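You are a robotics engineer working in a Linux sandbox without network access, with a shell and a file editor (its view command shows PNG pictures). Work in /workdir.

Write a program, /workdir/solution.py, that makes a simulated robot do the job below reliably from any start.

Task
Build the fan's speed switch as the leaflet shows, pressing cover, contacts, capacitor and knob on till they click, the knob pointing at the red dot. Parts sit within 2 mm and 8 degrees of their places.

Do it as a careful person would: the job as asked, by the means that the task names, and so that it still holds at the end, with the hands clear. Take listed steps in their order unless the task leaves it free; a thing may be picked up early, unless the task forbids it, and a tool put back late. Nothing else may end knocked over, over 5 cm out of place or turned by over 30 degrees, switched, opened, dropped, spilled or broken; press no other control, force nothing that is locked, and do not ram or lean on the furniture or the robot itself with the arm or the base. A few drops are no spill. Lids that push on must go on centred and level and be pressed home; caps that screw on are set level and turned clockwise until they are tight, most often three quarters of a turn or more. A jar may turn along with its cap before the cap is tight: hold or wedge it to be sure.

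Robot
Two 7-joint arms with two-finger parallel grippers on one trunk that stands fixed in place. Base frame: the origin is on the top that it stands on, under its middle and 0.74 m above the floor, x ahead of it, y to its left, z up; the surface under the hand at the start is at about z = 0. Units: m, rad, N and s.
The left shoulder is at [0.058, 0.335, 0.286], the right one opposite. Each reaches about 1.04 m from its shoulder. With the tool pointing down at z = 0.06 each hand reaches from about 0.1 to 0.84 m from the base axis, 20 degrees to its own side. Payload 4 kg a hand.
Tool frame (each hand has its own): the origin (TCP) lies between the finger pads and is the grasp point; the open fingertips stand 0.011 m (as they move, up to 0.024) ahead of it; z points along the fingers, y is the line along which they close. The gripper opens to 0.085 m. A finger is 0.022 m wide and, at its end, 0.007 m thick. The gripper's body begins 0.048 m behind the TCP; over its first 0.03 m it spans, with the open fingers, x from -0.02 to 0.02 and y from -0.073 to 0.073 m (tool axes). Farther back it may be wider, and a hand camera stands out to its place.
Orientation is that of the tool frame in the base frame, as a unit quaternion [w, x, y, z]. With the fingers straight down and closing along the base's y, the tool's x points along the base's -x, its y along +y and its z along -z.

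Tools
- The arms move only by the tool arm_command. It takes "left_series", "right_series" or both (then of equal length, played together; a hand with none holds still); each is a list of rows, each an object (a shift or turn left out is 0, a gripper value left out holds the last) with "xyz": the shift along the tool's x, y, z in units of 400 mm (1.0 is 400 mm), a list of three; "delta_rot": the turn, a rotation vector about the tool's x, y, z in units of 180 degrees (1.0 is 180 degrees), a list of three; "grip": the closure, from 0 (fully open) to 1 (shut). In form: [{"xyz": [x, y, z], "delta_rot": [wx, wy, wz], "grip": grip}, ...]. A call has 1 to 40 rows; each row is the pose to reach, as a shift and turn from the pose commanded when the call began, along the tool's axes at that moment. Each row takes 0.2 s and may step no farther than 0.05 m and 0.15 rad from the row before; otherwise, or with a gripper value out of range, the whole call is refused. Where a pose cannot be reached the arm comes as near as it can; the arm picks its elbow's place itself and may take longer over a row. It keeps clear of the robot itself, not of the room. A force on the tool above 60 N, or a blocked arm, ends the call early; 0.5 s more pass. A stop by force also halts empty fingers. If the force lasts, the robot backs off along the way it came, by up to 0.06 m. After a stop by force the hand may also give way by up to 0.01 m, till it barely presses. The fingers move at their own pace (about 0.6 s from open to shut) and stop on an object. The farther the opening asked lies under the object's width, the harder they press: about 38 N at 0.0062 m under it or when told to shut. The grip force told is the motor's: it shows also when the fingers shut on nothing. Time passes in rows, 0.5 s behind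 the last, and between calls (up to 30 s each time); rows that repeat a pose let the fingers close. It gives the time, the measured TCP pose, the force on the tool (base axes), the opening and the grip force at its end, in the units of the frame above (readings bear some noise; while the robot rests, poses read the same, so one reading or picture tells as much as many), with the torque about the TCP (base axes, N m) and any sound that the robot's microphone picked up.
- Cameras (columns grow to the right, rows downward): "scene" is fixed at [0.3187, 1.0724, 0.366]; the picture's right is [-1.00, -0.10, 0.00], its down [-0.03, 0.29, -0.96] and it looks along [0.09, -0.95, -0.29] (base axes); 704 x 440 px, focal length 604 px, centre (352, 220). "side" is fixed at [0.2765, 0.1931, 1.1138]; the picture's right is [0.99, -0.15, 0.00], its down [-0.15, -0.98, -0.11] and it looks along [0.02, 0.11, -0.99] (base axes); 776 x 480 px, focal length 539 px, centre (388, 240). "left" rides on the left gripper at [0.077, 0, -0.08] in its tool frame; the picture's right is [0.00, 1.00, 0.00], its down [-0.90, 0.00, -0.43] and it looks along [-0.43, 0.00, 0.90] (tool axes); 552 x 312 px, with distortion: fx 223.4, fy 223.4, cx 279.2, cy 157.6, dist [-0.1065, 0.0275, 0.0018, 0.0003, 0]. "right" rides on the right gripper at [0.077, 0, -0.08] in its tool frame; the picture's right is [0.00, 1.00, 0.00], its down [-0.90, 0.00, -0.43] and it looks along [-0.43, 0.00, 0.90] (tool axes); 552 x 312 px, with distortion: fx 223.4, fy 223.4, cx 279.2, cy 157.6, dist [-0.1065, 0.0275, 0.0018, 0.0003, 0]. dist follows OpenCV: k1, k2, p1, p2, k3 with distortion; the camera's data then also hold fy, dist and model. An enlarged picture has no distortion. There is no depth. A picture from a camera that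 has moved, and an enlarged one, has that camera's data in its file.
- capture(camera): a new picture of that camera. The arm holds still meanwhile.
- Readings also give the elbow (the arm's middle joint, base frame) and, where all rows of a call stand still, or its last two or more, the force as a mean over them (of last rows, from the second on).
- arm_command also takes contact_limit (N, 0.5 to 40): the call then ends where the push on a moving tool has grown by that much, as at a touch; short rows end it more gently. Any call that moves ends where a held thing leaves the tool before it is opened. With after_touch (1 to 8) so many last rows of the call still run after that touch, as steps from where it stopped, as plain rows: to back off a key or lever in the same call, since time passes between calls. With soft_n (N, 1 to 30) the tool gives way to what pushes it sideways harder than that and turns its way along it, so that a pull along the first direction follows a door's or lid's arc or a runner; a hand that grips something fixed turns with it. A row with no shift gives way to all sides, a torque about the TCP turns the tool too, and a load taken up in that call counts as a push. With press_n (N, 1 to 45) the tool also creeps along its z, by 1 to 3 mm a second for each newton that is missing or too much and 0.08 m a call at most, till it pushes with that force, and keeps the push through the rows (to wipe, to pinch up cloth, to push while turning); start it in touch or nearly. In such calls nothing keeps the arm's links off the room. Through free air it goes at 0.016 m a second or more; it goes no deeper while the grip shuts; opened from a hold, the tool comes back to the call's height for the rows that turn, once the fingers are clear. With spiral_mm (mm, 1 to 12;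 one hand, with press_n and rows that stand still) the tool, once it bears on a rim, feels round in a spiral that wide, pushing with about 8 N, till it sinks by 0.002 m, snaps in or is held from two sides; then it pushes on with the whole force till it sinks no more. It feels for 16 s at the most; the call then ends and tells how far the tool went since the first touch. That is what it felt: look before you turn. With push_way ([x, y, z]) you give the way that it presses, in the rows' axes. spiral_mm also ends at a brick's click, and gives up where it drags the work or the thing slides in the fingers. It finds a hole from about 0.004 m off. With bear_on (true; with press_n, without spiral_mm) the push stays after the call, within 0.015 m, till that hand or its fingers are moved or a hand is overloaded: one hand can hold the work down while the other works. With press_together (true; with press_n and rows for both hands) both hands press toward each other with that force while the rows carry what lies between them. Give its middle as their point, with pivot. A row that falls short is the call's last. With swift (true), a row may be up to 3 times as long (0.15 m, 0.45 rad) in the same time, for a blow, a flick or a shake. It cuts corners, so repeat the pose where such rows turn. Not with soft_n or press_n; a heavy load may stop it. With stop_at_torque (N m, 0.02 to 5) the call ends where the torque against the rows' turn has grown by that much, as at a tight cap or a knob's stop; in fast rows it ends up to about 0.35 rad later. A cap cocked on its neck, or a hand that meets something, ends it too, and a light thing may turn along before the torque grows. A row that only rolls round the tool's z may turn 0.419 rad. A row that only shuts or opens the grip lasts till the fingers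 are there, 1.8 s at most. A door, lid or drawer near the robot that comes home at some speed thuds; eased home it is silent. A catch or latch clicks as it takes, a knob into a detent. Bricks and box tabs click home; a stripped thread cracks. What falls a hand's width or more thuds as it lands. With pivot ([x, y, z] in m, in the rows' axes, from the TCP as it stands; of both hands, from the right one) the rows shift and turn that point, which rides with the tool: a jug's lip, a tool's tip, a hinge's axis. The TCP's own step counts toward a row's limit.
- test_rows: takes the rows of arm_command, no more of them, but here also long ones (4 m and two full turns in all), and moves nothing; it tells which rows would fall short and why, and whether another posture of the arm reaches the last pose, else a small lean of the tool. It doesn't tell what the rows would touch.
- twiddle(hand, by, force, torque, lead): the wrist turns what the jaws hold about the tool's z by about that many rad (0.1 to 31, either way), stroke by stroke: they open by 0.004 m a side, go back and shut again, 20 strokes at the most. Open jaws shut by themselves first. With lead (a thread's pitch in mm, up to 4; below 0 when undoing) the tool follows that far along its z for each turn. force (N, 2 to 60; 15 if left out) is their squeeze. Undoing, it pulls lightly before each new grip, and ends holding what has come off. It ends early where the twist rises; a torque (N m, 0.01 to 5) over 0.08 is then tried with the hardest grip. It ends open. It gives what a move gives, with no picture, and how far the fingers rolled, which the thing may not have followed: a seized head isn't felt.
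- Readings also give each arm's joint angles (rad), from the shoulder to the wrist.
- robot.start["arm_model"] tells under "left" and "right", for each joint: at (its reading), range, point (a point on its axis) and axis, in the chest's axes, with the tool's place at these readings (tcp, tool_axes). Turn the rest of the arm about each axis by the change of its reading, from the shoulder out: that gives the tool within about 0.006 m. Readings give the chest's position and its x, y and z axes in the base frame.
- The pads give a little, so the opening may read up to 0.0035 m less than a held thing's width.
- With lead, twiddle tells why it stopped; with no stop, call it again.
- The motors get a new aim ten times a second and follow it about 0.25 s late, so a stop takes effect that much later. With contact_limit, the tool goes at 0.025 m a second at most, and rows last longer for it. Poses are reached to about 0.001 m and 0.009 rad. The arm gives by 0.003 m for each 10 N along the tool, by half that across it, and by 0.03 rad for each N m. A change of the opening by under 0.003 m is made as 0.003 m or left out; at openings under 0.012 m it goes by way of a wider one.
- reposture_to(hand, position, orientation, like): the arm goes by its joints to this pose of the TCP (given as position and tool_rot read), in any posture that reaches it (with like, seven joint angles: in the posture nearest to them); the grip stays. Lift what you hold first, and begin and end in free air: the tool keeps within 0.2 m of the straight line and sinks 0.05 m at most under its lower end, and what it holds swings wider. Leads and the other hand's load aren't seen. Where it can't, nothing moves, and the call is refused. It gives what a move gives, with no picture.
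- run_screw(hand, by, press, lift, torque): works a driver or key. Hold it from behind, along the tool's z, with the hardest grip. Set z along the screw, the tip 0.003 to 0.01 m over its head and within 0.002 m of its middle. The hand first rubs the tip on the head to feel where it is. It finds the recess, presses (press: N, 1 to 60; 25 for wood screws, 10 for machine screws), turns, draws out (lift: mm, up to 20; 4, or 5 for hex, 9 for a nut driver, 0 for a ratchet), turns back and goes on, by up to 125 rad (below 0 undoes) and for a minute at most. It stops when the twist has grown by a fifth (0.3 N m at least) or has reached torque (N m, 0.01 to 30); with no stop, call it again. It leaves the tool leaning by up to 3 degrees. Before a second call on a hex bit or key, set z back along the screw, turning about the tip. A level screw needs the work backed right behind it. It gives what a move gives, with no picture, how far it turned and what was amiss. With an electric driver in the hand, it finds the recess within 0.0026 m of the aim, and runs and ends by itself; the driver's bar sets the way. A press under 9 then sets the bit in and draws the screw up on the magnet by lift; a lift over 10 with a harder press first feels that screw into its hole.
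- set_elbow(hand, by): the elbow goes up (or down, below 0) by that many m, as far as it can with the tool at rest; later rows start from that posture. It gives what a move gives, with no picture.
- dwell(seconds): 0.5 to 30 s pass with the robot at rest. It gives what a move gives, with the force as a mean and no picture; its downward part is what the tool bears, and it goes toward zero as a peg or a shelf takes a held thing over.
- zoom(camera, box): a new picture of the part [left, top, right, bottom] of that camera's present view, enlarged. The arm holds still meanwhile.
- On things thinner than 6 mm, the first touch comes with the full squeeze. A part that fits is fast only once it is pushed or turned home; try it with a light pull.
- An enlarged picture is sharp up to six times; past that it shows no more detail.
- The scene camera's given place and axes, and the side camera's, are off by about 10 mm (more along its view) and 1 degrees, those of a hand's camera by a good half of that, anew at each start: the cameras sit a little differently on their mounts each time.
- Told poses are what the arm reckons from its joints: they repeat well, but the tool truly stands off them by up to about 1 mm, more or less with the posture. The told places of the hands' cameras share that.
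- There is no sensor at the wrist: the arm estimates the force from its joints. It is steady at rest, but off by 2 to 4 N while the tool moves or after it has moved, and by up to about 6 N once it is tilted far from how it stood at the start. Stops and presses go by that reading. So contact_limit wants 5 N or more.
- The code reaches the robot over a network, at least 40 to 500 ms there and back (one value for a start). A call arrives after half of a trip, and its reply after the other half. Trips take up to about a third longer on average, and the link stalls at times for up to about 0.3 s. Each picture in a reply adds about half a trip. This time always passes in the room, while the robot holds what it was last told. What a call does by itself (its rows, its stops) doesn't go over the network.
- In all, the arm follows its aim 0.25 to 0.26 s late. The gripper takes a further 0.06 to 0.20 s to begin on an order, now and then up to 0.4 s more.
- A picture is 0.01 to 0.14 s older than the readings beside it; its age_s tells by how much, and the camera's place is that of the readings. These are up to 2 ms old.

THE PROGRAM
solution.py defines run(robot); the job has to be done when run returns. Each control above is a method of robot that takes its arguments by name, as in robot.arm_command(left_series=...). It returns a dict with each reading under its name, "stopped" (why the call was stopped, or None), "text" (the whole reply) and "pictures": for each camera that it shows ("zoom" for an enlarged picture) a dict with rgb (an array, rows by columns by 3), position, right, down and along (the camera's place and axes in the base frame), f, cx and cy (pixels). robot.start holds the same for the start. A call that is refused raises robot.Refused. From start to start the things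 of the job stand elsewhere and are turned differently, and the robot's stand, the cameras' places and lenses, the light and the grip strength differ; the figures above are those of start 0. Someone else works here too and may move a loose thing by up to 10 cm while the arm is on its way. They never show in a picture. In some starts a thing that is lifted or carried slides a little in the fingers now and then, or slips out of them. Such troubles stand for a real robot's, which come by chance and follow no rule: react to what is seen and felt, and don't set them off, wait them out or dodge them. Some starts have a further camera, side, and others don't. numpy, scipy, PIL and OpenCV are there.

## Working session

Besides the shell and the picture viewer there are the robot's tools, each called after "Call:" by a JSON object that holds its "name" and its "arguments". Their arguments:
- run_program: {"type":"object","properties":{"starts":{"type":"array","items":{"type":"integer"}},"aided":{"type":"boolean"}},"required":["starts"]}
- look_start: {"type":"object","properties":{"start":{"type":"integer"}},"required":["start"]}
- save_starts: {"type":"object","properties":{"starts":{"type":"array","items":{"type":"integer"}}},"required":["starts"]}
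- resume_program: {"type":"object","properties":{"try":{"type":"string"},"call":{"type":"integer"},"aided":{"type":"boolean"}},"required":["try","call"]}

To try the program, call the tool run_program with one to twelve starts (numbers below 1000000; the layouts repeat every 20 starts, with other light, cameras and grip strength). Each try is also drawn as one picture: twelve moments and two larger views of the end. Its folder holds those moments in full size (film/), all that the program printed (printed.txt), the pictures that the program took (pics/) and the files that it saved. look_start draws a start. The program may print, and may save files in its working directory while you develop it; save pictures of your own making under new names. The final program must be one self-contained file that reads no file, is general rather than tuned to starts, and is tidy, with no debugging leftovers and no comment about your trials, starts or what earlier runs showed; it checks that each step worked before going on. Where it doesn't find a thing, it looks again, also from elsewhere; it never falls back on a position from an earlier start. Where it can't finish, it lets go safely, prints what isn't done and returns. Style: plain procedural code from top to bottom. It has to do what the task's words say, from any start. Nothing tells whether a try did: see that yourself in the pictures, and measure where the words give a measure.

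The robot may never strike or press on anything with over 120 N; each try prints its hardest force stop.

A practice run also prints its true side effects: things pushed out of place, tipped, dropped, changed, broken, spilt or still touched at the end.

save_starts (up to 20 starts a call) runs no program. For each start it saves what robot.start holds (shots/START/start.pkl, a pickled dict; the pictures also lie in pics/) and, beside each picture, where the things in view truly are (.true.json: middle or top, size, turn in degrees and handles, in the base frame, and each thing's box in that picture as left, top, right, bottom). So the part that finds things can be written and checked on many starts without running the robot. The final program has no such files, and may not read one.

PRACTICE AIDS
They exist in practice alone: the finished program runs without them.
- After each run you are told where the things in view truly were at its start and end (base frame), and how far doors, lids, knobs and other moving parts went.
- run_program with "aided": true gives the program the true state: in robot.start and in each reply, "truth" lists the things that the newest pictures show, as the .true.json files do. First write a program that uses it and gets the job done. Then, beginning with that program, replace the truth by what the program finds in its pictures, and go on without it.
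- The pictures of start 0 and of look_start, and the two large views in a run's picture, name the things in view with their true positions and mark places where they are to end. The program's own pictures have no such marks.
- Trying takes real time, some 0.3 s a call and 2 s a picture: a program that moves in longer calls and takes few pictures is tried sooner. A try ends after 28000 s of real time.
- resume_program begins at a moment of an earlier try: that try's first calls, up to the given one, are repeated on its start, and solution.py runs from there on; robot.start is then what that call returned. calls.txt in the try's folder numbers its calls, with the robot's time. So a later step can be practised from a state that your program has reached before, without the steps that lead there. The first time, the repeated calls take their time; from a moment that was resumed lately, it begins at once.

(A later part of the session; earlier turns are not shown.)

```bash
cd /workdir && sed -n 1,420p solution.py
```

```text
"""Builds the fan's speed switch: latch bar, springs, keys, cover, contacts, capacitor, knob.

Parts are found by fitting the edges of simple 3D shapes to the hand cameras' pictures. Each part is
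measured again in the fingers, together with the fan foot, before it is set in its place.
Poses are 4x4 matrices in metres; shapes are drawn in millimetres, with the origin under their middle.
"""
from itertools import product

import cv2
import numpy as np
from scipy.optimize import least_squares
from scipy.spatial.transform import Rotation

MM = 0.001
UP = np.array([0.0, 0.0, 1.0])


# ---------------------------------------------------------------- poses

def wrap(angle):
    return (angle + np.pi) % (2 * np.pi) - np.pi


def unit(v):
    return v / np.maximum(np.linalg.norm(v, axis=-1, keepdims=True), 1e-12)


def pose(position=(0, 0, 0), rotation=np.eye(3)):
    T = np.eye(4)
    T[:3, :3], T[:3, 3] = rotation, position
    return T


def turn(vector):
    return Rotation.from_rotvec(vector).as_matrix()


def turn_of(rotation):
    return Rotation.from_matrix(rotation[:3, :3]).as_rotvec()


def upright(x, y, z, yaw):
    return pose((x, y, z), turn((0, 0, yaw)))


def yaw_of(T):
    return np.arctan2(T[1, 0] - T[0, 1], T[0, 0] + T[1, 1])


def tilt_of(T):
    return np.arccos(np.clip(T[2, 2], -1, 1))


def inverse(T):
    return pose(-T[:3, :3].T @ T[:3, 3], T[:3, :3].T)


def apply(T, points):
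    return np.asarray(points) @ T[:3, :3].T + T[:3, 3]


def shifted(T, shift):
    return pose(T[:3, 3] + shift, T[:3, :3])


def raised(T, height):
    return shifted(T, height * UP)


def turned(T, yaw):
    return T @ upright(0, 0, 0, yaw)


def nudged(T, step):
    """T moved by a shift and a turn (six numbers) in its own axes."""
    return T @ pose(step[:3], turn(step[3:]))


def difference(A, B):
    """The six numbers that nudge A onto B."""
    D = inverse(A) @ B
    return np.r_[D[:3, 3], turn_of(D)]


# ---------------------------------------------------------------- shapes

def oblong(width, depth, z, radius=0.0, x=0.0, y=0.0, slope=0.0):
    """A level (or sloping) rectangle, with round corners if a radius is given."""
    points = []
    for corner, (sx, sy) in enumerate(((1, 1), (-1, 1), (-1, -1), (1, -1))):
        for a in np.pi / 2 * (corner + np.linspace(0, 1, 5 if radius else 1)):
            v = sy * (depth / 2 - radius) + radius * np.sin(a)
            points.append((x + sx * (width / 2 - radius) + radius * np.cos(a), y + v, z + slope * v))
    return np.array(points)


def circle(radius, z, x=0.0, y=0.0, corners=32):
    a = np.arange(corners) * 2 * np.pi / corners
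    return np.stack([x + radius * np.cos(a), y + radius * np.sin(a), np.full(corners, z)], 1)


def solid(*rings, sharp=0.6):
    """The closed surface through a stack of rings: its triangles, and its edges with their faces' normals."""
    a = np.array(rings) * MM
    b = np.roll(a, -1, axis=1)
    sides = unit(np.cross(b[1:] - a[:-1], a[1:] - b[:-1]))
    caps = [np.broadcast_to(sign * unit(np.cross(a[i], b[i]).sum(0)), a[:1].shape) for i, sign in ((0, -1), (-1, 1))]
    faces = np.concatenate([caps[0], sides, caps[1]])
    edges = np.concatenate([np.stack([a, b], 2), np.stack([a[:-1], a[1:]], 2)]).reshape(-1, 2, 3)
    normals = np.concatenate([np.stack([faces[:-1], faces[1:]], 2),
                              np.stack([sides, np.roll(sides, 1, axis=1)], 2)]).reshape(-1, 2, 3)
    hubs = np.broadcast_to(a.mean(1, keepdims=True), a.shape)
    triangles = np.concatenate([np.stack([a[:-1], b[:-1], b[1:]], 2), np.stack([a[:-1], b[1:], a[1:]], 2),
                                np.stack([hubs[:1], b[:1], a[:1]], 2), np.stack([hubs[-1:], a[-1:], b[-1:]], 2)])
    creases = 0.6 * ((normals[:, 0] * normals[:, 1]).sum(1) < np.cos(sharp))
    return {'triangles': triangles.reshape(-1, 3, 3), 'edges': edges, 'normals': normals, 'creases': creases}


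def box(width, depth, bottom, top, x=0.0, y=0.0):
    return solid(oblong(width, depth, bottom, x=x, y=y), oblong(width, depth, top, x=x, y=y))


def marking(outline):
    """An outline drawn on a face that looks up."""
    a = np.array(outline) * MM
    return {'triangles': np.zeros((0, 3, 3)), 'edges': np.stack([a, np.roll(a, -1, axis=0)], 1),
            'normals': np.tile(UP, (len(a), 2, 1)), 'creases': np.ones(len(a))}


def joined(*pieces):
    return {key: np.concatenate([piece[key] for piece in pieces]) for key in pieces[0]}


def moved(shape, T):
    return {**shape, 'triangles': apply(T, shape['triangles']), 'edges': apply(T, shape['edges']),
            'normals': shape['normals'] @ T[:3, :3].T}


def finger_reach(gap):
    """How far the fingertips stand ahead of the TCP."""
    return np.sqrt(0.0575 ** 2 - (gap / 2 - 0.0055) ** 2) - 0.033


def finger_shape(gap, grown=0.0):
    tip, half = finger_reach(gap) / MM, gap / MM / 2
    pieces = []
    for side in (-1, 1):
        pad = ((22, 37.3), (22, 4), (19.6, 1.2), (14, 0))
        pieces.append(solid(*[oblong(w + 2 * grown, 6.6 + 2 * grown, tip - z + grown, y=side * (half + 3.3))
                              for w, z in pad]))
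        back = ((14, 22, 70), (14, 12, 32), (12, 7.2, 26), (12, 7.1, 8.4), (12, 4.9, 4.8))
        pieces.append(solid(*[oblong(w + 2 * grown, t + 2 * grown, tip - z + grown, y=side * (half + 6.6 + t / 2))
                              for w, t, z in back]))
    return joined(*pieces)


# ---------------------------------------------------------------- the parts and the leaflet's steps

DECK, POST_TOP, POST_X, POST_Y, DIAL, KNOB_TOP = 24.0, 50.0, (-39, -13, 13, 39), -45.0, (58.0, 51.0), 18.7
TRAY_FLOOR, TRAY_DISTANCE, TRAY_DEPTH, TRAY_COLOUR = 3.5 * MM, 0.24, 0.02, (150, 170, 145)
FRONT_AND_BACK, SIDES, ALL_ROUND = (0, np.pi), (np.pi / 2, -np.pi / 2), np.arange(12) * np.pi / 6


def socket(width, depth, x, y, height, wall, lead):
    rims = ((wall, 0), (wall, height), (lead, height), (0, height - 1.25), (0, 0))
    return solid(*[oblong(width + 2 * out, depth + 2 * out, DECK + z, x=x, y=y) for out, z in rims])


def foot_fittings():
    """What stands on the fan foot: posts, latch channel, sockets, the knob's shaft and its dial."""
    posts = [solid(oblong(4, 8, DECK, x=x, y=POST_Y), oblong(4, 8, POST_TOP - 1.4, x=x, y=POST_Y),
                   oblong(1.2, 5.2, POST_TOP, x=x, y=POST_Y)) for x in POST_X]
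    contacts = [socket(12.5, 14.5, x, 11, 7, 2.3, 1.3) for x in POST_X[1:]]
    shaft = solid(*[circle(r, z, *DIAL, corners=16) for r, z in ((3, DECK), (3, 35.7), (1.8, 36.9))])
    ticks = [marking(oblong(4.5, 0.9, DECK, x=23) @ turn((0, 0, k * np.pi / 6)).T + (*DIAL, 0)) for k in range(12)]
    return joined(*posts, socket(104.6, 10.6, 0, -21, 4, 2.1, 2.1), *contacts, socket(38.6, 20.6, -56, 49, 8, 2.5, 1.3),
                  shaft, *ticks)


def foot_outline():
    outline = oblong(188, 161, DECK, 21)
    outline[:, 0] *= 1 + outline[:, 1] / 2100
    return marking(outline)


def key_shape(dots):
    rims = ((0, 3), (0.1, 22.4), (0.5, 23.9), (1.6, 25), (3.1, 25.4))
    body = solid(*[oblong(15.9 - 2 * inset, 25.1 - 2 * inset, z, 4.9 - inset) for inset, z in rims], sharp=0.7)
    marks = [circle(1.85, 25.4, y=5.2 * (i - (dots - 1) / 2), corners=16) for i in range(dots)]
    marks = marks or [circle(3.6, 25.4, corners=16), circle(2.55, 25.4, corners=16)]
    return joined(solid(oblong(20, 29, 0, 3), oblong(20, 29, 3, 3)), body, *map(marking, marks))


def bar_shape():
    return joined(box(104, 10, 0, 2), box(104, 2.3, 2, 10.2), *[box(13, 2.3, 10.2, 15.9, x=x) for x in POST_X])


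def cover_shape():
    return joined(solid(oblong(120, 57, 0, 4), oblong(120, 57, 19.8, 4)),
                  *[marking(oblong(17.2, 26.2, 19.8, 4, x=x, y=-8)) for x in POST_X])


def contact_shape():
    return joined(box(12, 14, 0, 15.6), *[box(7, 0.9, 15.6, 23.5, y=y) for y in (3.5, -3.5)])


def knob_shape():
    return joined(solid(circle(15.7, 0), circle(15.6, 17.2), circle(14.05, KNOB_TOP), sharp=0.5),
                  marking(oblong(2.7, 12, KNOB_TOP, y=-7)))


FITTINGS = foot_fittings()
FOOT = joined(FITTINGS, foot_outline())
KEYS = {'red key': 'red', 'white key': 'grey', 'yellow key': 'yellow', 'blue key': 'blue'}

# period: the turn after which the part looks the same; grips: the tool's headings at which it can be held;
# width: its width between the fingers; tip: the height of the fingertips over its underside.
# The knob has twelve facets, and is held by two of them: held by its corners, it would roll in the fingers.
KINDS = {
    'latch bar': dict(shape=bar_shape(), size=(104, 10, 16), period=np.pi, tints='grey dark',
                      grips=FRONT_AND_BACK, width=2.4, tip=6),
    'spring': dict(shape=solid(circle(6.05, 0.8), circle(6.05, 12), circle(5, 12), circle(5, 0.8)),
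                   size=(12, 12, 13), period=0, tints='grey dark', grips=FRONT_AND_BACK, width=12, tip=4),
    'cover': dict(shape=cover_shape(), size=(120, 57, 20), period=2 * np.pi, tints='grey',
                  grips=FRONT_AND_BACK, width=57, tip=9.5),
    'contact': dict(shape=contact_shape(), size=(12, 14, 24), period=np.pi, tints='brown yellow',
                    grips=SIDES, width=12, tip=10),
    'capacitor': dict(shape=box(38.1, 20.1, 0, 27.8), size=(38, 20, 29), period=np.pi, tints='grey dark',
                      grips=FRONT_AND_BACK, width=20, tip=13),
    'knob': dict(shape=knob_shape(), size=(32, 32, 19), period=2 * np.pi, tints='cream glare',
                 grips=ALL_ROUND + np.pi / 12, width=31, tip=5),
    **{key: dict(shape=key_shape(dots), size=(20, 29, 25), period=np.pi, tints=tint,
                 grips=FRONT_AND_BACK, width=25, tip=10) for dots, (key, tint) in enumerate(KEYS.items())},
}

# place: on the foot; entry: the height over it at which the part meets its guide; guided: the height at which it
# can be let go; release: how far the fingers have room to open; thumbs: their gap for pressing it home.
STEPS = [
    dict(kind='latch bar', place=(0, -21, DECK), entry=4, guided=1.4, release=6),
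    *[dict(kind='spring', place=(x, POST_Y, DECK), entry=26, guided=17, release=4) for x in POST_X],
    *[dict(kind=key, place=(x, POST_Y, DECK + 13), entry=13, guided=5, release=6) for key, x in zip(KEYS, POST_X)],
    dict(kind='cover', place=(0, -37, DECK), entry=38, guided=5, release=6, thumbs=47),
    *[dict(kind='contact', place=(x, 11, DECK), entry=7, guided=3.6, release=3.2, thumbs=0) for x in POST_X[1:]],
    dict(kind='capacitor', place=(-56, 49, DECK), entry=8, guided=6.4, release=6, thumbs=0),
    dict(kind='knob', place=(*DIAL, DECK), entry=13, guided=6, release=6, thumbs=0),
]


# ---------------------------------------------------------------- fitting shapes to pictures

def view_of(picture, camera):
    """A picture without distortion, prepared for edge finding, seen from the pose camera."""
    rgb = picture['rgb']
    f, centre = picture['f'], np.array([picture['cx'], picture['cy']]) - 0.5
    if picture.get('dist') is not None:
        K = np.array([[f, 0, centre[0]], [0, picture.get('fy', f), centre[1]], [0, 0, 1]])
        square = np.array([[f, 0, centre[0]], [0, f, centre[1]], [0, 0, 1]])
        rgb = cv2.undistort(rgb, K, np.array(picture['dist'], float), None, square)
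    tones = cv2.GaussianBlur(rgb.astype(np.float32), (0, 0), 0.7)
    return {'rgb': rgb, 'tones': tones, 'f': f, 'centre': centre, 'camera': camera,
            'size': np.array(rgb.shape[1::-1])}


def project(view, points):
    """Pixels and depths of points given in the base frame."""
    q = apply(inverse(view['camera']), points)
    depth = np.maximum(q[..., 2], 1e-3)
    return view['centre'] + view['f'] * q[..., :2] / depth[..., None], depth


def on_plane(view, pixels, z):
    """Where the rays through these pixels meet the level z."""
    xy = (np.asarray(pixels, float) - view['centre']) / view['f']
    rays = np.concatenate([xy, np.ones_like(xy[..., :1])], -1) @ view['camera'][:3, :3].T
    origin = view['camera'][:3, 3]
    return origin + rays * ((z - origin[2]) / np.minimum(rays[..., 2:], -1e-6))


def in_picture(view, pixels, margin=3):
    return ((pixels >= margin) & (pixels <= view['size'] - 1 - margin)).all(-1)


def hidden(view, points, things):
    """Which points lie behind one of the things, each a shape with its pose."""
    pixels, depth = project(view, points)
    covered = np.zeros(len(points), bool)
    if not len(points):
        return covered
    spots = np.c_[pixels, np.ones(len(pixels))].T
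    for shape, T in things:
        corners, depths = project(view, apply(T, shape['triangles']))
        u, v = corners[:, 1] - corners[:, 0], corners[:, 2] - corners[:, 0]
        keep = ((u[:, 0] * v[:, 1] - u[:, 1] * v[:, 0] < -0.05) & (depths.min(1) > 0.01)
                & (corners.max(1) > pixels.min(0)).all(1) & (corners.min(1) < pixels.max(0)).all(1))
        if keep.any():
            frames = np.concatenate([corners[keep], np.ones((keep.sum(), 3, 1))], 2).transpose(0, 2, 1)
            shares = np.linalg.inv(frames) @ spots
            nearness = (shares / depths[keep][:, :, None]).sum(1)
            covered |= ((shares.min(1) > -1e-6) & (nearness * (depth - 0.4 * MM) > 1)).any(0)
    return covered


def balanced(weights, directions):
    """The weights, with more for edges of a rare direction: they alone fix a long part along its length."""
    common = ((directions @ directions.T) ** 2) ** 4 @ weights
    fair = weights / (common + 0.05 * weights.sum()) ** 0.8
    return fair * weights.sum() / max(fair.sum(), 1e-9)


def edge_points(view, shape, T, others=(), count=400):
    """Points along the shape's visible edges, in its own frame: place, direction and weight."""
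    eye = apply(inverse(T), view['camera'][:3, 3])
    edges = shape['edges']
    facing = ((eye - edges.mean(1))[:, None] * shape['normals']).sum(2) > 0
    weights = np.where(facing[:, 0] != facing[:, 1], 1.0, shape['creases'] * facing[:, 0])
    ends = project(view, apply(T, edges))[0]
    keep = (weights > 0) & (ends.max(1) > 0).all(1) & (ends.min(1) < view['size']).all(1)
    index = np.flatnonzero(keep)
    lengths = np.minimum(np.linalg.norm(ends[index, 1] - ends[index, 0], axis=1), view['size'][0])
    reach = np.r_[0, np.cumsum(lengths)]
    spacing = max(reach[-1] / count, 2.0)
    stations = np.arange(spacing / 2, reach[-1], spacing)
    which = np.searchsorted(reach, stations) - 1
    share, index = (stations - reach[which]) / lengths[which], index[which]
    along = edges[index, 1] - edges[index, 0]
    points = edges[index, 0] + share[:, None] * along
    world = apply(T, points)
    seen = in_picture(view, project(view, world)[0]) & ~hidden(view, world, [(shape, T), *others])
    ends, weights = ends[index[seen]], weights[index[seen]]
    return {'at': points[seen], 'along': unit(along[seen]), 'weight': balanced(weights, unit(ends[:, 1] - ends[:, 0]))}


def image_edges(view, points, T):
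    """Pixels of the edge points, and the unit normals of the edges there."""
    pixels = project(view, apply(T, points['at']))[0]
    along = unit(project(view, apply(T, points['at'] + 1e-4 * points['along']))[0] - pixels)
    return pixels, np.stack([-along[:, 1], along[:, 0]], 1)


def match_edges(view, pixels, normals, reach):
    """For each point, the offset in pixels to the best edge across it, and that edge's strength (0 to 1)."""
    steps = np.arange(-np.ceil(reach) - 2, np.ceil(reach) + 2.1, 0.5)
    tangents = np.stack([normals[:, 1], -normals[:, 0]], 1)
    across = pixels[:, None] + steps[None, :, None] * normals[:, None]
    profile = 0
    for side in (-1.5, 0, 1.5):
        spots = (across + side * tangents[:, None]).astype(np.float32)
        profile = profile + cv2.remap(view['tones'], spots, None, cv2.INTER_LINEAR, None, cv2.BORDER_REPLICATE) / 3
    slope = np.linalg.norm(profile[:, 2:] - profile[:, :-2], axis=2)
    before, here, after = slope[:, :-2], slope[:, 1:-1], slope[:, 2:]
    offsets = steps[2:-2] + 0.25 * (before - after) / np.minimum(before - 2 * here + after, -1e-9)
    contrast = here / (profile[:, 2:-2].mean(2) + 40)
    strength = np.where((here >= before) & (here > after), contrast ** 2 / (contrast ** 2 + 0.05 ** 2), 0)
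    liking = strength * contrast ** 0.25 * np.exp(-0.5 * (np.clip(offsets, -99, 99) / (0.6 * reach)) ** 2)
    best = np.arange(len(pixels)), liking.argmax(1)
    return np.clip(offsets[best], -reach - 2, reach + 2), strength[best]


def edge_rates(view, points, T, normals):
    """How far each edge point moves across its edge, in pixels, for each of the six nudges of T."""
    M = inverse(view['camera']) @ T
    q = apply(M, points['at'])
    across = np.c_[normals, -(normals * q[:, :2]).sum(1) / q[:, 2]] * (view['f'] / q[:, 2:]) @ M[:3, :3]
    return np.c_[across, np.cross(points['at'], across)]


def refine(view, shape, T, prior, spread, others=(), reaches=(6, 4, 3, 2, 2, 1.5, 1.5), count=500):
    """Fits T to the picture's edges, held to the pose prior by the six spreads. Gives the pose and its quality."""
    firmness = np.diag(1 / np.square(spread))
    quality = 0.0
    for i, reach in enumerate(reaches):
        if i % 3 == 0:
            points = edge_points(view, shape, T, others, count)
            if len(points['at']) < 12:
                return T, 0.0
        pixels, normals = image_edges(view, points, T)
        offsets, strength = match_edges(view, pixels, normals, reach)
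        rates = edge_rates(view, points, T, normals)
        error, step = difference(prior, T), np.zeros(6)
        for _ in range(4):
            misfit = (offsets - rates @ step) / (0.5 * reach)
            weights = points['weight'] * strength / (1 + misfit ** 2) ** 2 * 60 / len(offsets)
            weighted = rates.T * weights
            step = np.linalg.solve(weighted @ rates + firmness, weighted @ offsets - firmness @ error)
        T = nudged(T, step)
        agree = strength * np.exp(-0.5 * ((offsets - rates @ step) / 1.2) ** 2)
        quality = float((points['weight'] * agree).sum() / points['weight'].sum())
    return T, quality


def edge_field(view, cell):
    """The picture's edges on a grid of cell pixels: strength as length, twice the direction as angle."""
    small = cv2.resize(view['tones'], None, fx=1 / cell, fy=1 / cell, interpolation=cv2.INTER_AREA)
    gx, gy = cv2.Sobel(small, -1, 1, 0, scale=0.125), cv2.Sobel(small, -1, 0, 1, scale=0.125)
    xx, xy, yy = (gx * gx).sum(2), (gx * gy).sum(2), (gy * gy).sum(2)
    contrast = np.sqrt(xx + yy) / (small.mean(2) + 40)
    field = np.dstack([xx - yy, 2 * xy]) * (contrast / (contrast + 0.08) / (xx + yy + 1e-6))[..., None]
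    field = np.pad(cv2.GaussianBlur(field, (0, 0), 0.5), ((1, 1), (1, 1), (0, 0)))
    return np.ascontiguousarray(field, np.float32).view(np.complex64)[..., 0]


def edge_scores(view, shape, guesses, shifts, step, others=(), count=200):
    """How well each guessed pose, at each shift (spaced by step), agrees with the picture's edges."""
    depth = project(view, guesses[0][:3, 3] + shifts.mean(0))[1]
    cell = max(1.0, 0.8 * step * view['f'] / depth)
    field = edge_field(view, cell)
    back = inverse(view['camera'])
    moves = (shifts @ back[:3, :3].T).astype(np.float32)
    scores = np.zeros((len(guesses), len(shifts)))
    for i, T in enumerate(guesses):
        points = edge_points(view, shape, T, others, count)
        if len(points['at']) < 12:
            continue
        normals = image_edges(view, points, T)[1]
        expected = (points['weight'] * (normals[:, 0] - 1j * normals[:, 1]) ** 2).astype(np.complex64)
        q = apply(back @ T, points['at']).astype(np.float32)
        scale = np.float32(view['f'] / cell) / (q[:, 2] + moves[:, 2:])
        u, v = [np.clip((q[:, k] + moves[:, k:k + 1]) * scale + np.float32((view['centre'][k] + 0.5) / cell + 1),
                        0, field.shape[1 - k] - 1).astype(np.int32) for k in (0, 1)]
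        scores[i] = (field[v, u] @ expected).real / points['weight'].sum()
```

```bash
cd /workdir && sed -n 420,860p solution.py
```

```text
        scores[i] = (field[v, u] @ expected).real / points['weight'].sum()
    return scores


def search(view, shape, guesses, shifts, step, others, best):
    """The best distinct poses among the guesses and shifts."""
    scores = edge_scores(view, shape, guesses, shifts, step, others)
    corners = shape['edges'][::max(1, len(shape['edges']) // 20), 0]
    found = []
    for flat in np.argsort(-scores, axis=None)[:3000]:
        i, k = divmod(flat, len(shifts))
        T = shifted(guesses[i], shifts[k])
        spots = apply(T, corners)
        if all(np.linalg.norm(spots - known, axis=1).max() > 2.5 * step for _, known in found):
            found.append((T, spots))
            if len(found) == best:
                break
    return [T for T, _ in found]


def grid(first, second, step):
    """Shifts over the rectangle that two vectors and their opposites span."""
    a, b = [np.linspace(-1, 1, 2 * int(np.ceil(np.linalg.norm(v) / step)) + 1) for v in (first, second)]
    return (a[:, None, None] * np.array(first) + b[:, None] * np.array(second)).reshape(-1, 3)


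def fits_of(view, shape, guesses, shifts, step, spread, others=(), best=4):
    """The few poses that fit the picture best among the guesses and shifts, each with its quality."""
    first = np.clip(1.3 * step * view['f'] / project(view, guesses[0][:3, 3])[1], 3, 12)
    return [refine(view, shape, T, T, spread, others, np.geomspace(first, 1.5, 6))
            for T in search(view, shape, guesses, shifts, step, others, best)]


def locate(view, shape, guesses, shifts, step, spread, others=()):
    return max(fits_of(view, shape, guesses, shifts, step, spread, others), key=lambda fit: fit[1])


# ---------------------------------------------------------------- colours

# Hue, its half range, and the least and most saturation.
COLOURS = {'teal': (189, 14, 0.45, 1), 'green': (108, 52, 0.09, 0.4)}
# Logarithms of red and of blue to green, taken against the trays' colour.
TINTS = {'green': (0, 0), 'grey': (0.11, 0.1), 'cream': (0.16, -0.05), 'wood': (0.31, -0.12), 'brown': (0.45, -0.2),
         'red': (0.9, 0), 'yellow': (0.32, -0.8), 'blue': (-0.15, 0.55), 'teal': (-0.7, 0.2)}


def hsv_of(rgb):
    """Hue in degrees, saturation and value."""
    rgb = np.asarray(rgb, np.float32)
    return np.moveaxis(cv2.cvtColor(rgb.reshape(-1, 1, 3) / 255, cv2.COLOR_RGB2HSV).reshape(rgb.shape), -1, 0)


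def colour_is(name, rgb):
    hue, saturation, value = hsv_of(rgb)
    middle, half, least, most = COLOURS[name]
    off_hue = abs((hue - middle + 180) % 360 - 180)
    return (off_hue <= half) & (saturation >= least) & (saturation <= most) & (value > 0.1)


def tray_tone(view):
    """The trays' colour in this picture, as logarithms; None if it shows too little of them."""
    green = colour_is('green', view['tones'])
    return np.log(np.median(view['tones'][green], 0) + 4) if green.mean() > 0.04 else None


def tint_masks(view):
    """For each tint, the pixels of a mosaic that have it. Taken against the trays' colour, tints bear no cast."""
    tones = cv2.GaussianBlur(view['tones'], (0, 0), 1)
    logs = np.log(tones + 4) - view['tray tone']
    red, blue = logs[..., 0] - logs[..., 1], logs[..., 2] - logs[..., 1]
    nearest = np.argmin([np.hypot(red - a, blue - b) for a, b in TINTS.values()], 0)
    masks = {name: nearest == i for i, name in enumerate(TINTS)}
    masks['brown'] |= masks['wood'] & (share_within(masks['wood'], 30) < 0.3)
    masks['dark'] = tones[..., 1] < 0.42 * cv2.medianBlur(view['rgb'][..., 1].copy(), 121)
    masks['glare'] = tones.max(2) > 245
    return masks


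def silhouette(view, things):
    mask = np.zeros(view['rgb'].shape[:2], np.uint8)
    for shape, T in things:
        pixels, depths = project(view, apply(T, shape['triangles']))
        for corners in np.clip(pixels[depths.min(1) > 0.01], -9999, 9999).round().astype(np.int32):
            cv2.fillConvexPoly(mask, corners, 1)
    return mask > 0


def distance_to(mask):
    return cv2.distanceTransform((~mask).astype(np.uint8), cv2.DIST_L2, 3)


def colours_at(view, points):
    """The picture's colours at a grid of points; black where it doesn't show them."""
    pixels, depth = project(view, points)
    pixels = np.where(depth[..., None] > 0.01, np.clip(pixels, -9, 9999), -9).astype(np.float32)
    return cv2.remap(view['tones'], pixels, None, cv2.INTER_LINEAR)


def toward_red(sightings, centre, radii):
    """The direction of a red mark at these radii round a centre, in the sighted thing's axes. None if there is none."""
    rings = np.array([circle(radius, centre[2], *centre[:2], corners=360) for radius in radii]) * MM
    colours = np.array([colours_at(view, apply(T, rings)) for view, T in sightings])
    redness = (colours[..., 0] - colours[..., 1]) / (colours.sum(-1) + 30)
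    redness = np.maximum(redness - max(0.0, np.median(redness)), 0).mean((0, 1))
    weights = np.maximum(redness - redness.max() / 2, 0)
    return np.angle(weights @ np.exp(1j * np.radians(np.arange(360)))) if redness.max() > 0.05 else None


def pointer_turn(view, T):
    """By how much the red pointer shows the knob to be turned from the pose T."""
    direction = toward_red([(view, T)], (0, 0, KNOB_TOP), range(6, 13))
    return 0.0 if direction is None else wrap(direction + np.pi / 2)


def pointed(view, kind, T):
    """A part's fitted pose. The knob's outline doesn't show its turn, so that is taken from its pointer."""
    return turned(T, pointer_turn(view, T)) if kind == 'knob' else T


def level_grid(centre, half, cell, z):
    steps = np.arange(-round(half / cell), round(half / cell) + 1) * cell
    x, y = np.meshgrid(centre[0] + steps, centre[1] + steps, indexing='ij')
    return np.dstack([x, y, np.full_like(x, z)])


def share_within(mask, radius):
    """For each cell, the share of the cells within the radius that the mask holds."""
    disc = cv2.getStructuringElement(cv2.MORPH_ELLIPSE, (2 * round(radius) + 1,) * 2).astype(np.float32)
    return cv2.filter2D(mask.astype(np.float32), -1, disc / disc.sum(), borderType=cv2.BORDER_CONSTANT)


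def rough_foot(views):
    """How surely (0 to 3) the pictures show the teal foot between its two trays, and roughly where."""
    cell = 0.01
    floor = level_grid((0.2, 0), 0.8, cell, 0.015)
    colours = [colours_at(view, floor) for view in views]
    teal, green = [np.max([share_within(colour_is(name, rgb), 0.085 / cell) for rgb in colours], 0)
                   for name in ('teal', 'green')]
    best = 0.0, np.eye(4)
    for yaw in np.arange(0, np.pi, np.pi / 60):
        x, y = TRAY_DISTANCE / cell * np.array([np.cos(yaw), np.sin(yaw)])
        trays = [cv2.warpAffine(green, np.array([[1, 0, side * y], [0, 1, side * x]]), green.shape) for side in (-1, 1)]
        score = teal * (1 + sum(trays))
        if score.max() > best[0]:
            x, y, _ = floor[np.unravel_index(score.argmax(), score.shape)]
            best = score.max(), upright(x, y, 0, yaw)
    return best


# ---------------------------------------------------------------- the arms

HANDS = ('left', 'right')
UPPER_ARM, FOREARM, WRIST_TO_TCP, SHOULDER_HEIGHT = 0.4208, 0.3143, 0.3095, 0.286
FULL_OPENING, TOOL_GIVE, JOINT_STIFFNESS = 0.085, 0.34 * MM, 1500
DOWN = np.diag([-1.0, 1.0, -1.0])
CAMERA_BODY, WRIST = (0.08, 0, -0.085), (0, 0, -WRIST_TO_TCP)
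CLEAR_HEIGHT, WAITING_REACH, WAITING_HEIGHT = 0.075, 0.27, 0.2

now = {}


class Trouble(Exception):
    """Something that keeps the present attempt from going on."""


def begin(robot):
    now.clear()
    now.update(robot=robot, hand=None, held=None, snapped=False, fallen=False, placed=[], loose=[], vacant=[],
               lost={kind: [] for kind in KINDS}, calibrated=set(), aim={}, settled={}, base={}, lens={}, mount={},
               tone={})
    for hand in HANDS:
        take_reading(hand, robot.start)
        now['base'][hand] = np.array(robot.start['arm_model'][hand]['point'][0][:2])
        now['lens'][hand] = robot.start['pictures'][hand]
        now['mount'][hand] = inverse(tool_pose(hand)) @ told_pose(now['lens'][hand])
        now['tone'][hand] = np.log(TRAY_COLOUR)


def ask(control, **arguments):
    """Calls one of the robot's controls, and listens for a part that snaps in."""
    try:
        reply = getattr(now['robot'], control)(**arguments)
    except now['robot'].Refused as refusal:
        raise Trouble('%s was refused: %s' % (control, refusal))
    now['snapped'] |= any(text.startswith('heard') and ('snap' in text or 'click' in text)
                          for text in reply['text'].split('\n'))
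    return reply


def take_reading(hand, reading):
    """Notes a reply after which the commanded pose is the measured one."""
    now['reading'] = reading
    now['aim'][hand], now['settled'][hand] = tool_pose(hand), 0


def other(hand):
    return HANDS[1 - HANDS.index(hand)]


def tool_pose(hand):
    w, x, y, z = now['reading'][hand + '_tool_rot']
    return pose(now['reading'][hand + '_position'], Rotation.from_quat([x, y, z, w]).as_matrix())


def opening(hand):
    return now['reading'][hand + '_opening']


def held_things(hand):
    return [(KINDS[now['held']['kind']]['shape'], tool_pose(hand) @ now['held']['hold'])] if now['held'] else []


def hanging(hand):
    """How far the fingers, or the part in them, reach under the TCP."""
    lows = [apply(T, shape['edges'])[..., 2].min() for shape, T in held_things(hand)]
    return max([0.025] + [tool_pose(hand)[2, 3] - low for low in lows])


def pointing_down(position, heading, lean=(0, 0)):
    """The tool down, with its camera looking toward the heading; lean is a turn about the base's x and y."""
    return pose(position, turn((*lean, 0)) @ turn((0, 0, heading)) @ DOWN)


def heading_of(T):
    return yaw_of(T[:3, :3] @ DOWN)


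def lean_of(T):
    return turn_of(T[:3, :3] @ DOWN @ turn((0, 0, -heading_of(T))))[:2]


def wrist_of(T):
    return apply(T, WRIST)


def bearing(hand, position):
    """Distance and direction of a place from the arm's base."""
    x, y = np.asarray(position)[:2] - now['base'][hand]
    return np.hypot(x, y), np.arctan2(y, x)


def around(hand, distance, direction):
    return now['base'][hand] + distance * np.array([np.cos(direction), np.sin(direction)])


def wrist_roll(hand, T):
    return wrap(heading_of(T) - bearing(hand, wrist_of(T))[1] - np.pi)


def stretch(hand, T):
    """The distance from the shoulder to the wrist."""
    return np.linalg.norm(wrist_of(T) - (*now['base'][hand], SHOULDER_HEIGHT))


def elbow_up(hand, T):
    """The joint angles that hold an upright tool at T with the elbow straight up."""
    out, direction = bearing(hand, wrist_of(T))
    elbow = np.arccos(min(1.0, (stretch(hand, T) ** 2 - UPPER_ARM ** 2 - FOREARM ** 2) / (2 * UPPER_ARM * FOREARM)))
    shoulder = (np.arctan2(out, wrist_of(T)[2] - SHOULDER_HEIGHT)
                - np.arctan2(FOREARM * np.sin(elbow), UPPER_ARM + FOREARM * np.cos(elbow)))
    sign = -1 if hand == 'left' else 1
    return np.array([sign * direction, shoulder, 0, elbow, 0, np.pi - shoulder - elbow, sign * wrist_roll(hand, T)])


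def upright_elbow(hand, T):
    """Where that elbow stands."""
    shoulder = elbow_up(hand, T)[1]
    return np.r_[around(hand, UPPER_ARM * np.sin(shoulder), bearing(hand, wrist_of(T))[1]),
                 SHOULDER_HEIGHT + UPPER_ARM * np.cos(shoulder)]


def depth_on_bench(point):
    """How far a point lies behind the middle of the work, toward the leaflet and the wall."""
    return apply(inverse(now['bench']), (point[0], point[1], 0))[1]


def near_shelf(elbow):
    """How far a raised elbow stands behind the middle of the work. Soon behind it begins the shelf on the wall."""
    return depth_on_bench(elbow) if elbow[2] > 0.58 else -1.0


def rows_to(hand, poses):
    """Rows that lead through the poses. Their turns count on past half a circle."""
    rows, last = [], np.zeros(3)
    for T in poses:
        shift, vector = difference(now['aim'][hand], T).reshape(2, 3)
        last = min((vector + k * 2 * np.pi * unit(vector) for k in (0, -1, 1)), key=lambda v: np.linalg.norm(v - last))
        rows.append({'xyz': (shift / 0.4).tolist(), 'delta_rot': (last / np.pi).tolist()})
    return rows


def send(hand, poses, gap=None, touching=False, **options):
    """Plays the poses as rows, with the fingers at gap. Tells why the call stopped, if it did."""
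    rows = rows_to(hand, poses)
    if gap is not None:
        rows[0]['grip'] = float(np.clip(1 - gap / FULL_OPENING, 0, 1))
    now['reading'] = reading = ask('arm_command', **{hand + '_series': rows}, **options)
    error = difference(poses[-1], tool_pose(hand))
    if reading['stopped'] or 'press_n' in options:
        take_reading(hand, reading)
    elif touching:
        now['aim'][hand] = poses[-1]
    else:
        # The commanded pose isn't told, and the joints move in small steps: average it from the readings.
        strayed = np.linalg.norm(error[:3]) > 2.5 * MM or np.linalg.norm(error[3:]) > 0.02
        now['settled'][hand] = 1 if strayed else min(now['settled'][hand] + 1, 10)
        now['aim'][hand] = nudged(poses[-1], error / now['settled'][hand])
    return reading['stopped']


def line(start, goal, pace=0.03):
    step = difference(start, goal)
    count = int(max(np.linalg.norm(step[:3]) / pace, np.linalg.norm(step[3:]) / 0.12)) + 1
    return [nudged(start, step * (i + 1) / count) for i in range(count)]


def slide(hand, goal, pace=0.02, **options):
    """A short straight move."""
    return send(hand, line(now['aim'][hand], goal, pace) + [goal], **options)


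def feel_down(hand, goal, force, pace=0.005):
    """Goes over the goal and down to it, or until the push has grown by the force. Tells whether it was stopped."""
    over = raised(goal, now['aim'][hand][2, 3] - goal[2, 3])
    poses = line(now['aim'][hand], over, 0.005) + [over]
    poses += line(over, goal, max(pace, (over - goal)[2, 3] / 25)) + [goal]
    stopped = send(hand, poses, contact_limit=force, touching=True)
    if stopped:
        now['aim'][hand] = raised(goal, tool_pose(hand)[2, 3] - goal[2, 3])
    return bool(stopped)


def give(hand):
    """How the tool gives way to each newton from below: upward, and outward as the shoulder and the elbow yield."""
    levers = tool_pose(hand)[:3, 3] - np.array([(*now['base'][hand], SHOULDER_HEIGHT), now['reading'][hand + '_elbow']])
    return TOOL_GIVE * UP + np.cross(np.cross(levers, UP), levers).sum(0) / JOINT_STIFFNESS


def load(hand):
    return max(0.0, now['reading'][hand + '_ft_force'][2])


def press(hand, force, way, **options):
    """Creeps the given way till the tool pushes with the force."""
    T = now['aim'][hand]
    if not send(hand, [T] * 5, press_n=force, push_way=(unit(way) @ T[:3, :3]).tolist(), **options):
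        now['aim'][hand] = shifted(now['aim'][hand], -give(hand) * load(hand))


def set_fingers(hand, gap, touching=False):
    send(hand, [now['aim'][hand]] * 2, gap=gap, touching=touching)


def lift_clear(hand):
    T = now['aim'][hand]
    if T[2, 3] < CLEAR_HEIGHT + hanging(hand) - 2 * MM:
        slide(hand, raised(T, CLEAR_HEIGHT + hanging(hand) - T[2, 3]), 0.01)


def kept_off(point, centre, distance):
    """The shift that takes a point out to at least that distance from an upright axis."""
    away = np.r_[point[:2] - centre, 0]
    return max(0.0, distance - np.linalg.norm(away)) * unit(away)


def swing(hand, start, goal):
    """The way between two poses that keeps off the robot's columns and within the wrist's range of roll."""
    stations = [np.r_[T[:3, 3], lean_of(T), wrist_roll(hand, T)] for T in (start, goal)]
    length = max(np.linalg.norm((goal - start)[:2, 3]), 0.1 * abs(stations[1][5] - stations[0][5]))
    guards = [(point, centre, ample) for point, ample in (((0, 0, 0), 0.19), (CAMERA_BODY, 0.16))
              for centre in (np.zeros(2), now['base'][other(hand)])] + [(WRIST, now['base'][hand], 0.26)]
    directions = [bearing(hand, end)[1] for end in stations]
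    if np.ptp(directions) > 2:
        stations.insert(1, np.r_[around(hand, 0.35, np.mean(directions)), np.mean(stations, 0)[2:]])

    def pose_of(values):
        direction = bearing(hand, wrist_of(pointing_down(values[:3], 0, values[3:5])))[1]
        return pointing_down(values[:3], direction + np.pi + values[5], values[3:5])

    def pose_at(share):
        values = np.array([np.interp(share, np.linspace(0, 1, len(stations)), row) for row in np.transpose(stations)])
        for point, centre, ample in guards:
            first, last = [np.linalg.norm(apply(T, point)[:2] - centre) for T in (start, goal)]
            least = min(ample, first + 0.5 * length * share, last + 0.5 * length * (1 - share))
            values[:3] += kept_off(apply(pose_of(values), point), centre, least)
        return pose_of(values)

    shares = np.linspace(0, 1, 41)
    samples = [pose_at(share) for share in shares]
    steps = np.array([difference(A, B) for A, B in zip(samples, samples[1:])])
    rows = np.maximum(np.linalg.norm(steps[:, :3], axis=1) / 0.035, np.linalg.norm(steps[:, 3:], axis=1) / 0.13)
    rows = np.r_[0, np.cumsum(rows + 1e-6)]
    return [pose_at(share) for share in np.interp(np.linspace(0, rows[-1], int(rows[-1]) + 2)[1:], rows, shares)]


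def route(hand, start, goal):
    """Up and across to over the goal."""
    over = [raised(T, max(0.0, CLEAR_HEIGHT + hanging(hand) - T[2, 3])) for T in (start, goal)]
    up = line(start, over[0], 0.02) + [over[0]] if over[0][2, 3] > start[2, 3] else []
    return up + swing(hand, *over)


def reachable(hand, *goals):
    """Whether the arm could go to these poses, one after the other."""
    poses, start = [], now['aim'][hand]
    for goal in goals:
        way = route(hand, start, goal)
        poses += way[::-(len(way) // 18 + 1)][::-1] + [goal]
        start = goal
    try:
        return 'every row is in reach' in ask('test_rows', **{hand + '_series': rows_to(hand, poses)})['text']
    except Trouble:
        return False


def elbow_aside(hand):
    """How far the elbow stands out of the upright plane through the shoulder and the wrist."""
    out, direction = bearing(hand, now['reading'][hand + '_elbow'])
    return abs(out * np.sin(direction - bearing(hand, wrist_of(tool_pose(hand)))[1]))


def move_elbow(hand, height):
    by = height - now['reading'][hand + '_elbow'][2]
    take_reading(hand, ask('set_elbow', hand=hand, by=by))


def travel(hand, goal, gap=None):
    """Goes to the goal, or to a clear height over it. Keeps the elbow upright: aside it would meet the furniture."""
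    poses = route(hand, now['aim'][hand], goal)
    rows = 6 if max(near_shelf(upright_elbow(hand, T)) for T in poses) > -0.03 else 13
    for part in np.array_split(np.array(poses), len(poses) // rows + 1):
        if send(hand, [*part, part[-1]], gap=gap):
            raise Trouble('a move was stopped: %s' % now['reading']['stopped'])
        if np.linalg.norm(difference(part[-1], tool_pose(hand))[:3]) > 5 * MM:
            raise Trouble('the %s arm does not reach its goal' % hand)
        elbow = now['reading'][hand + '_elbow']
        if elbow_aside(hand) > 0.07 or near_shelf(elbow) > max(0.0, near_shelf(upright_elbow(hand, part[-1]))) + 0.012:
            move_elbow(hand, elbow[2] + 0.1)


def stand_upright(hand):
```

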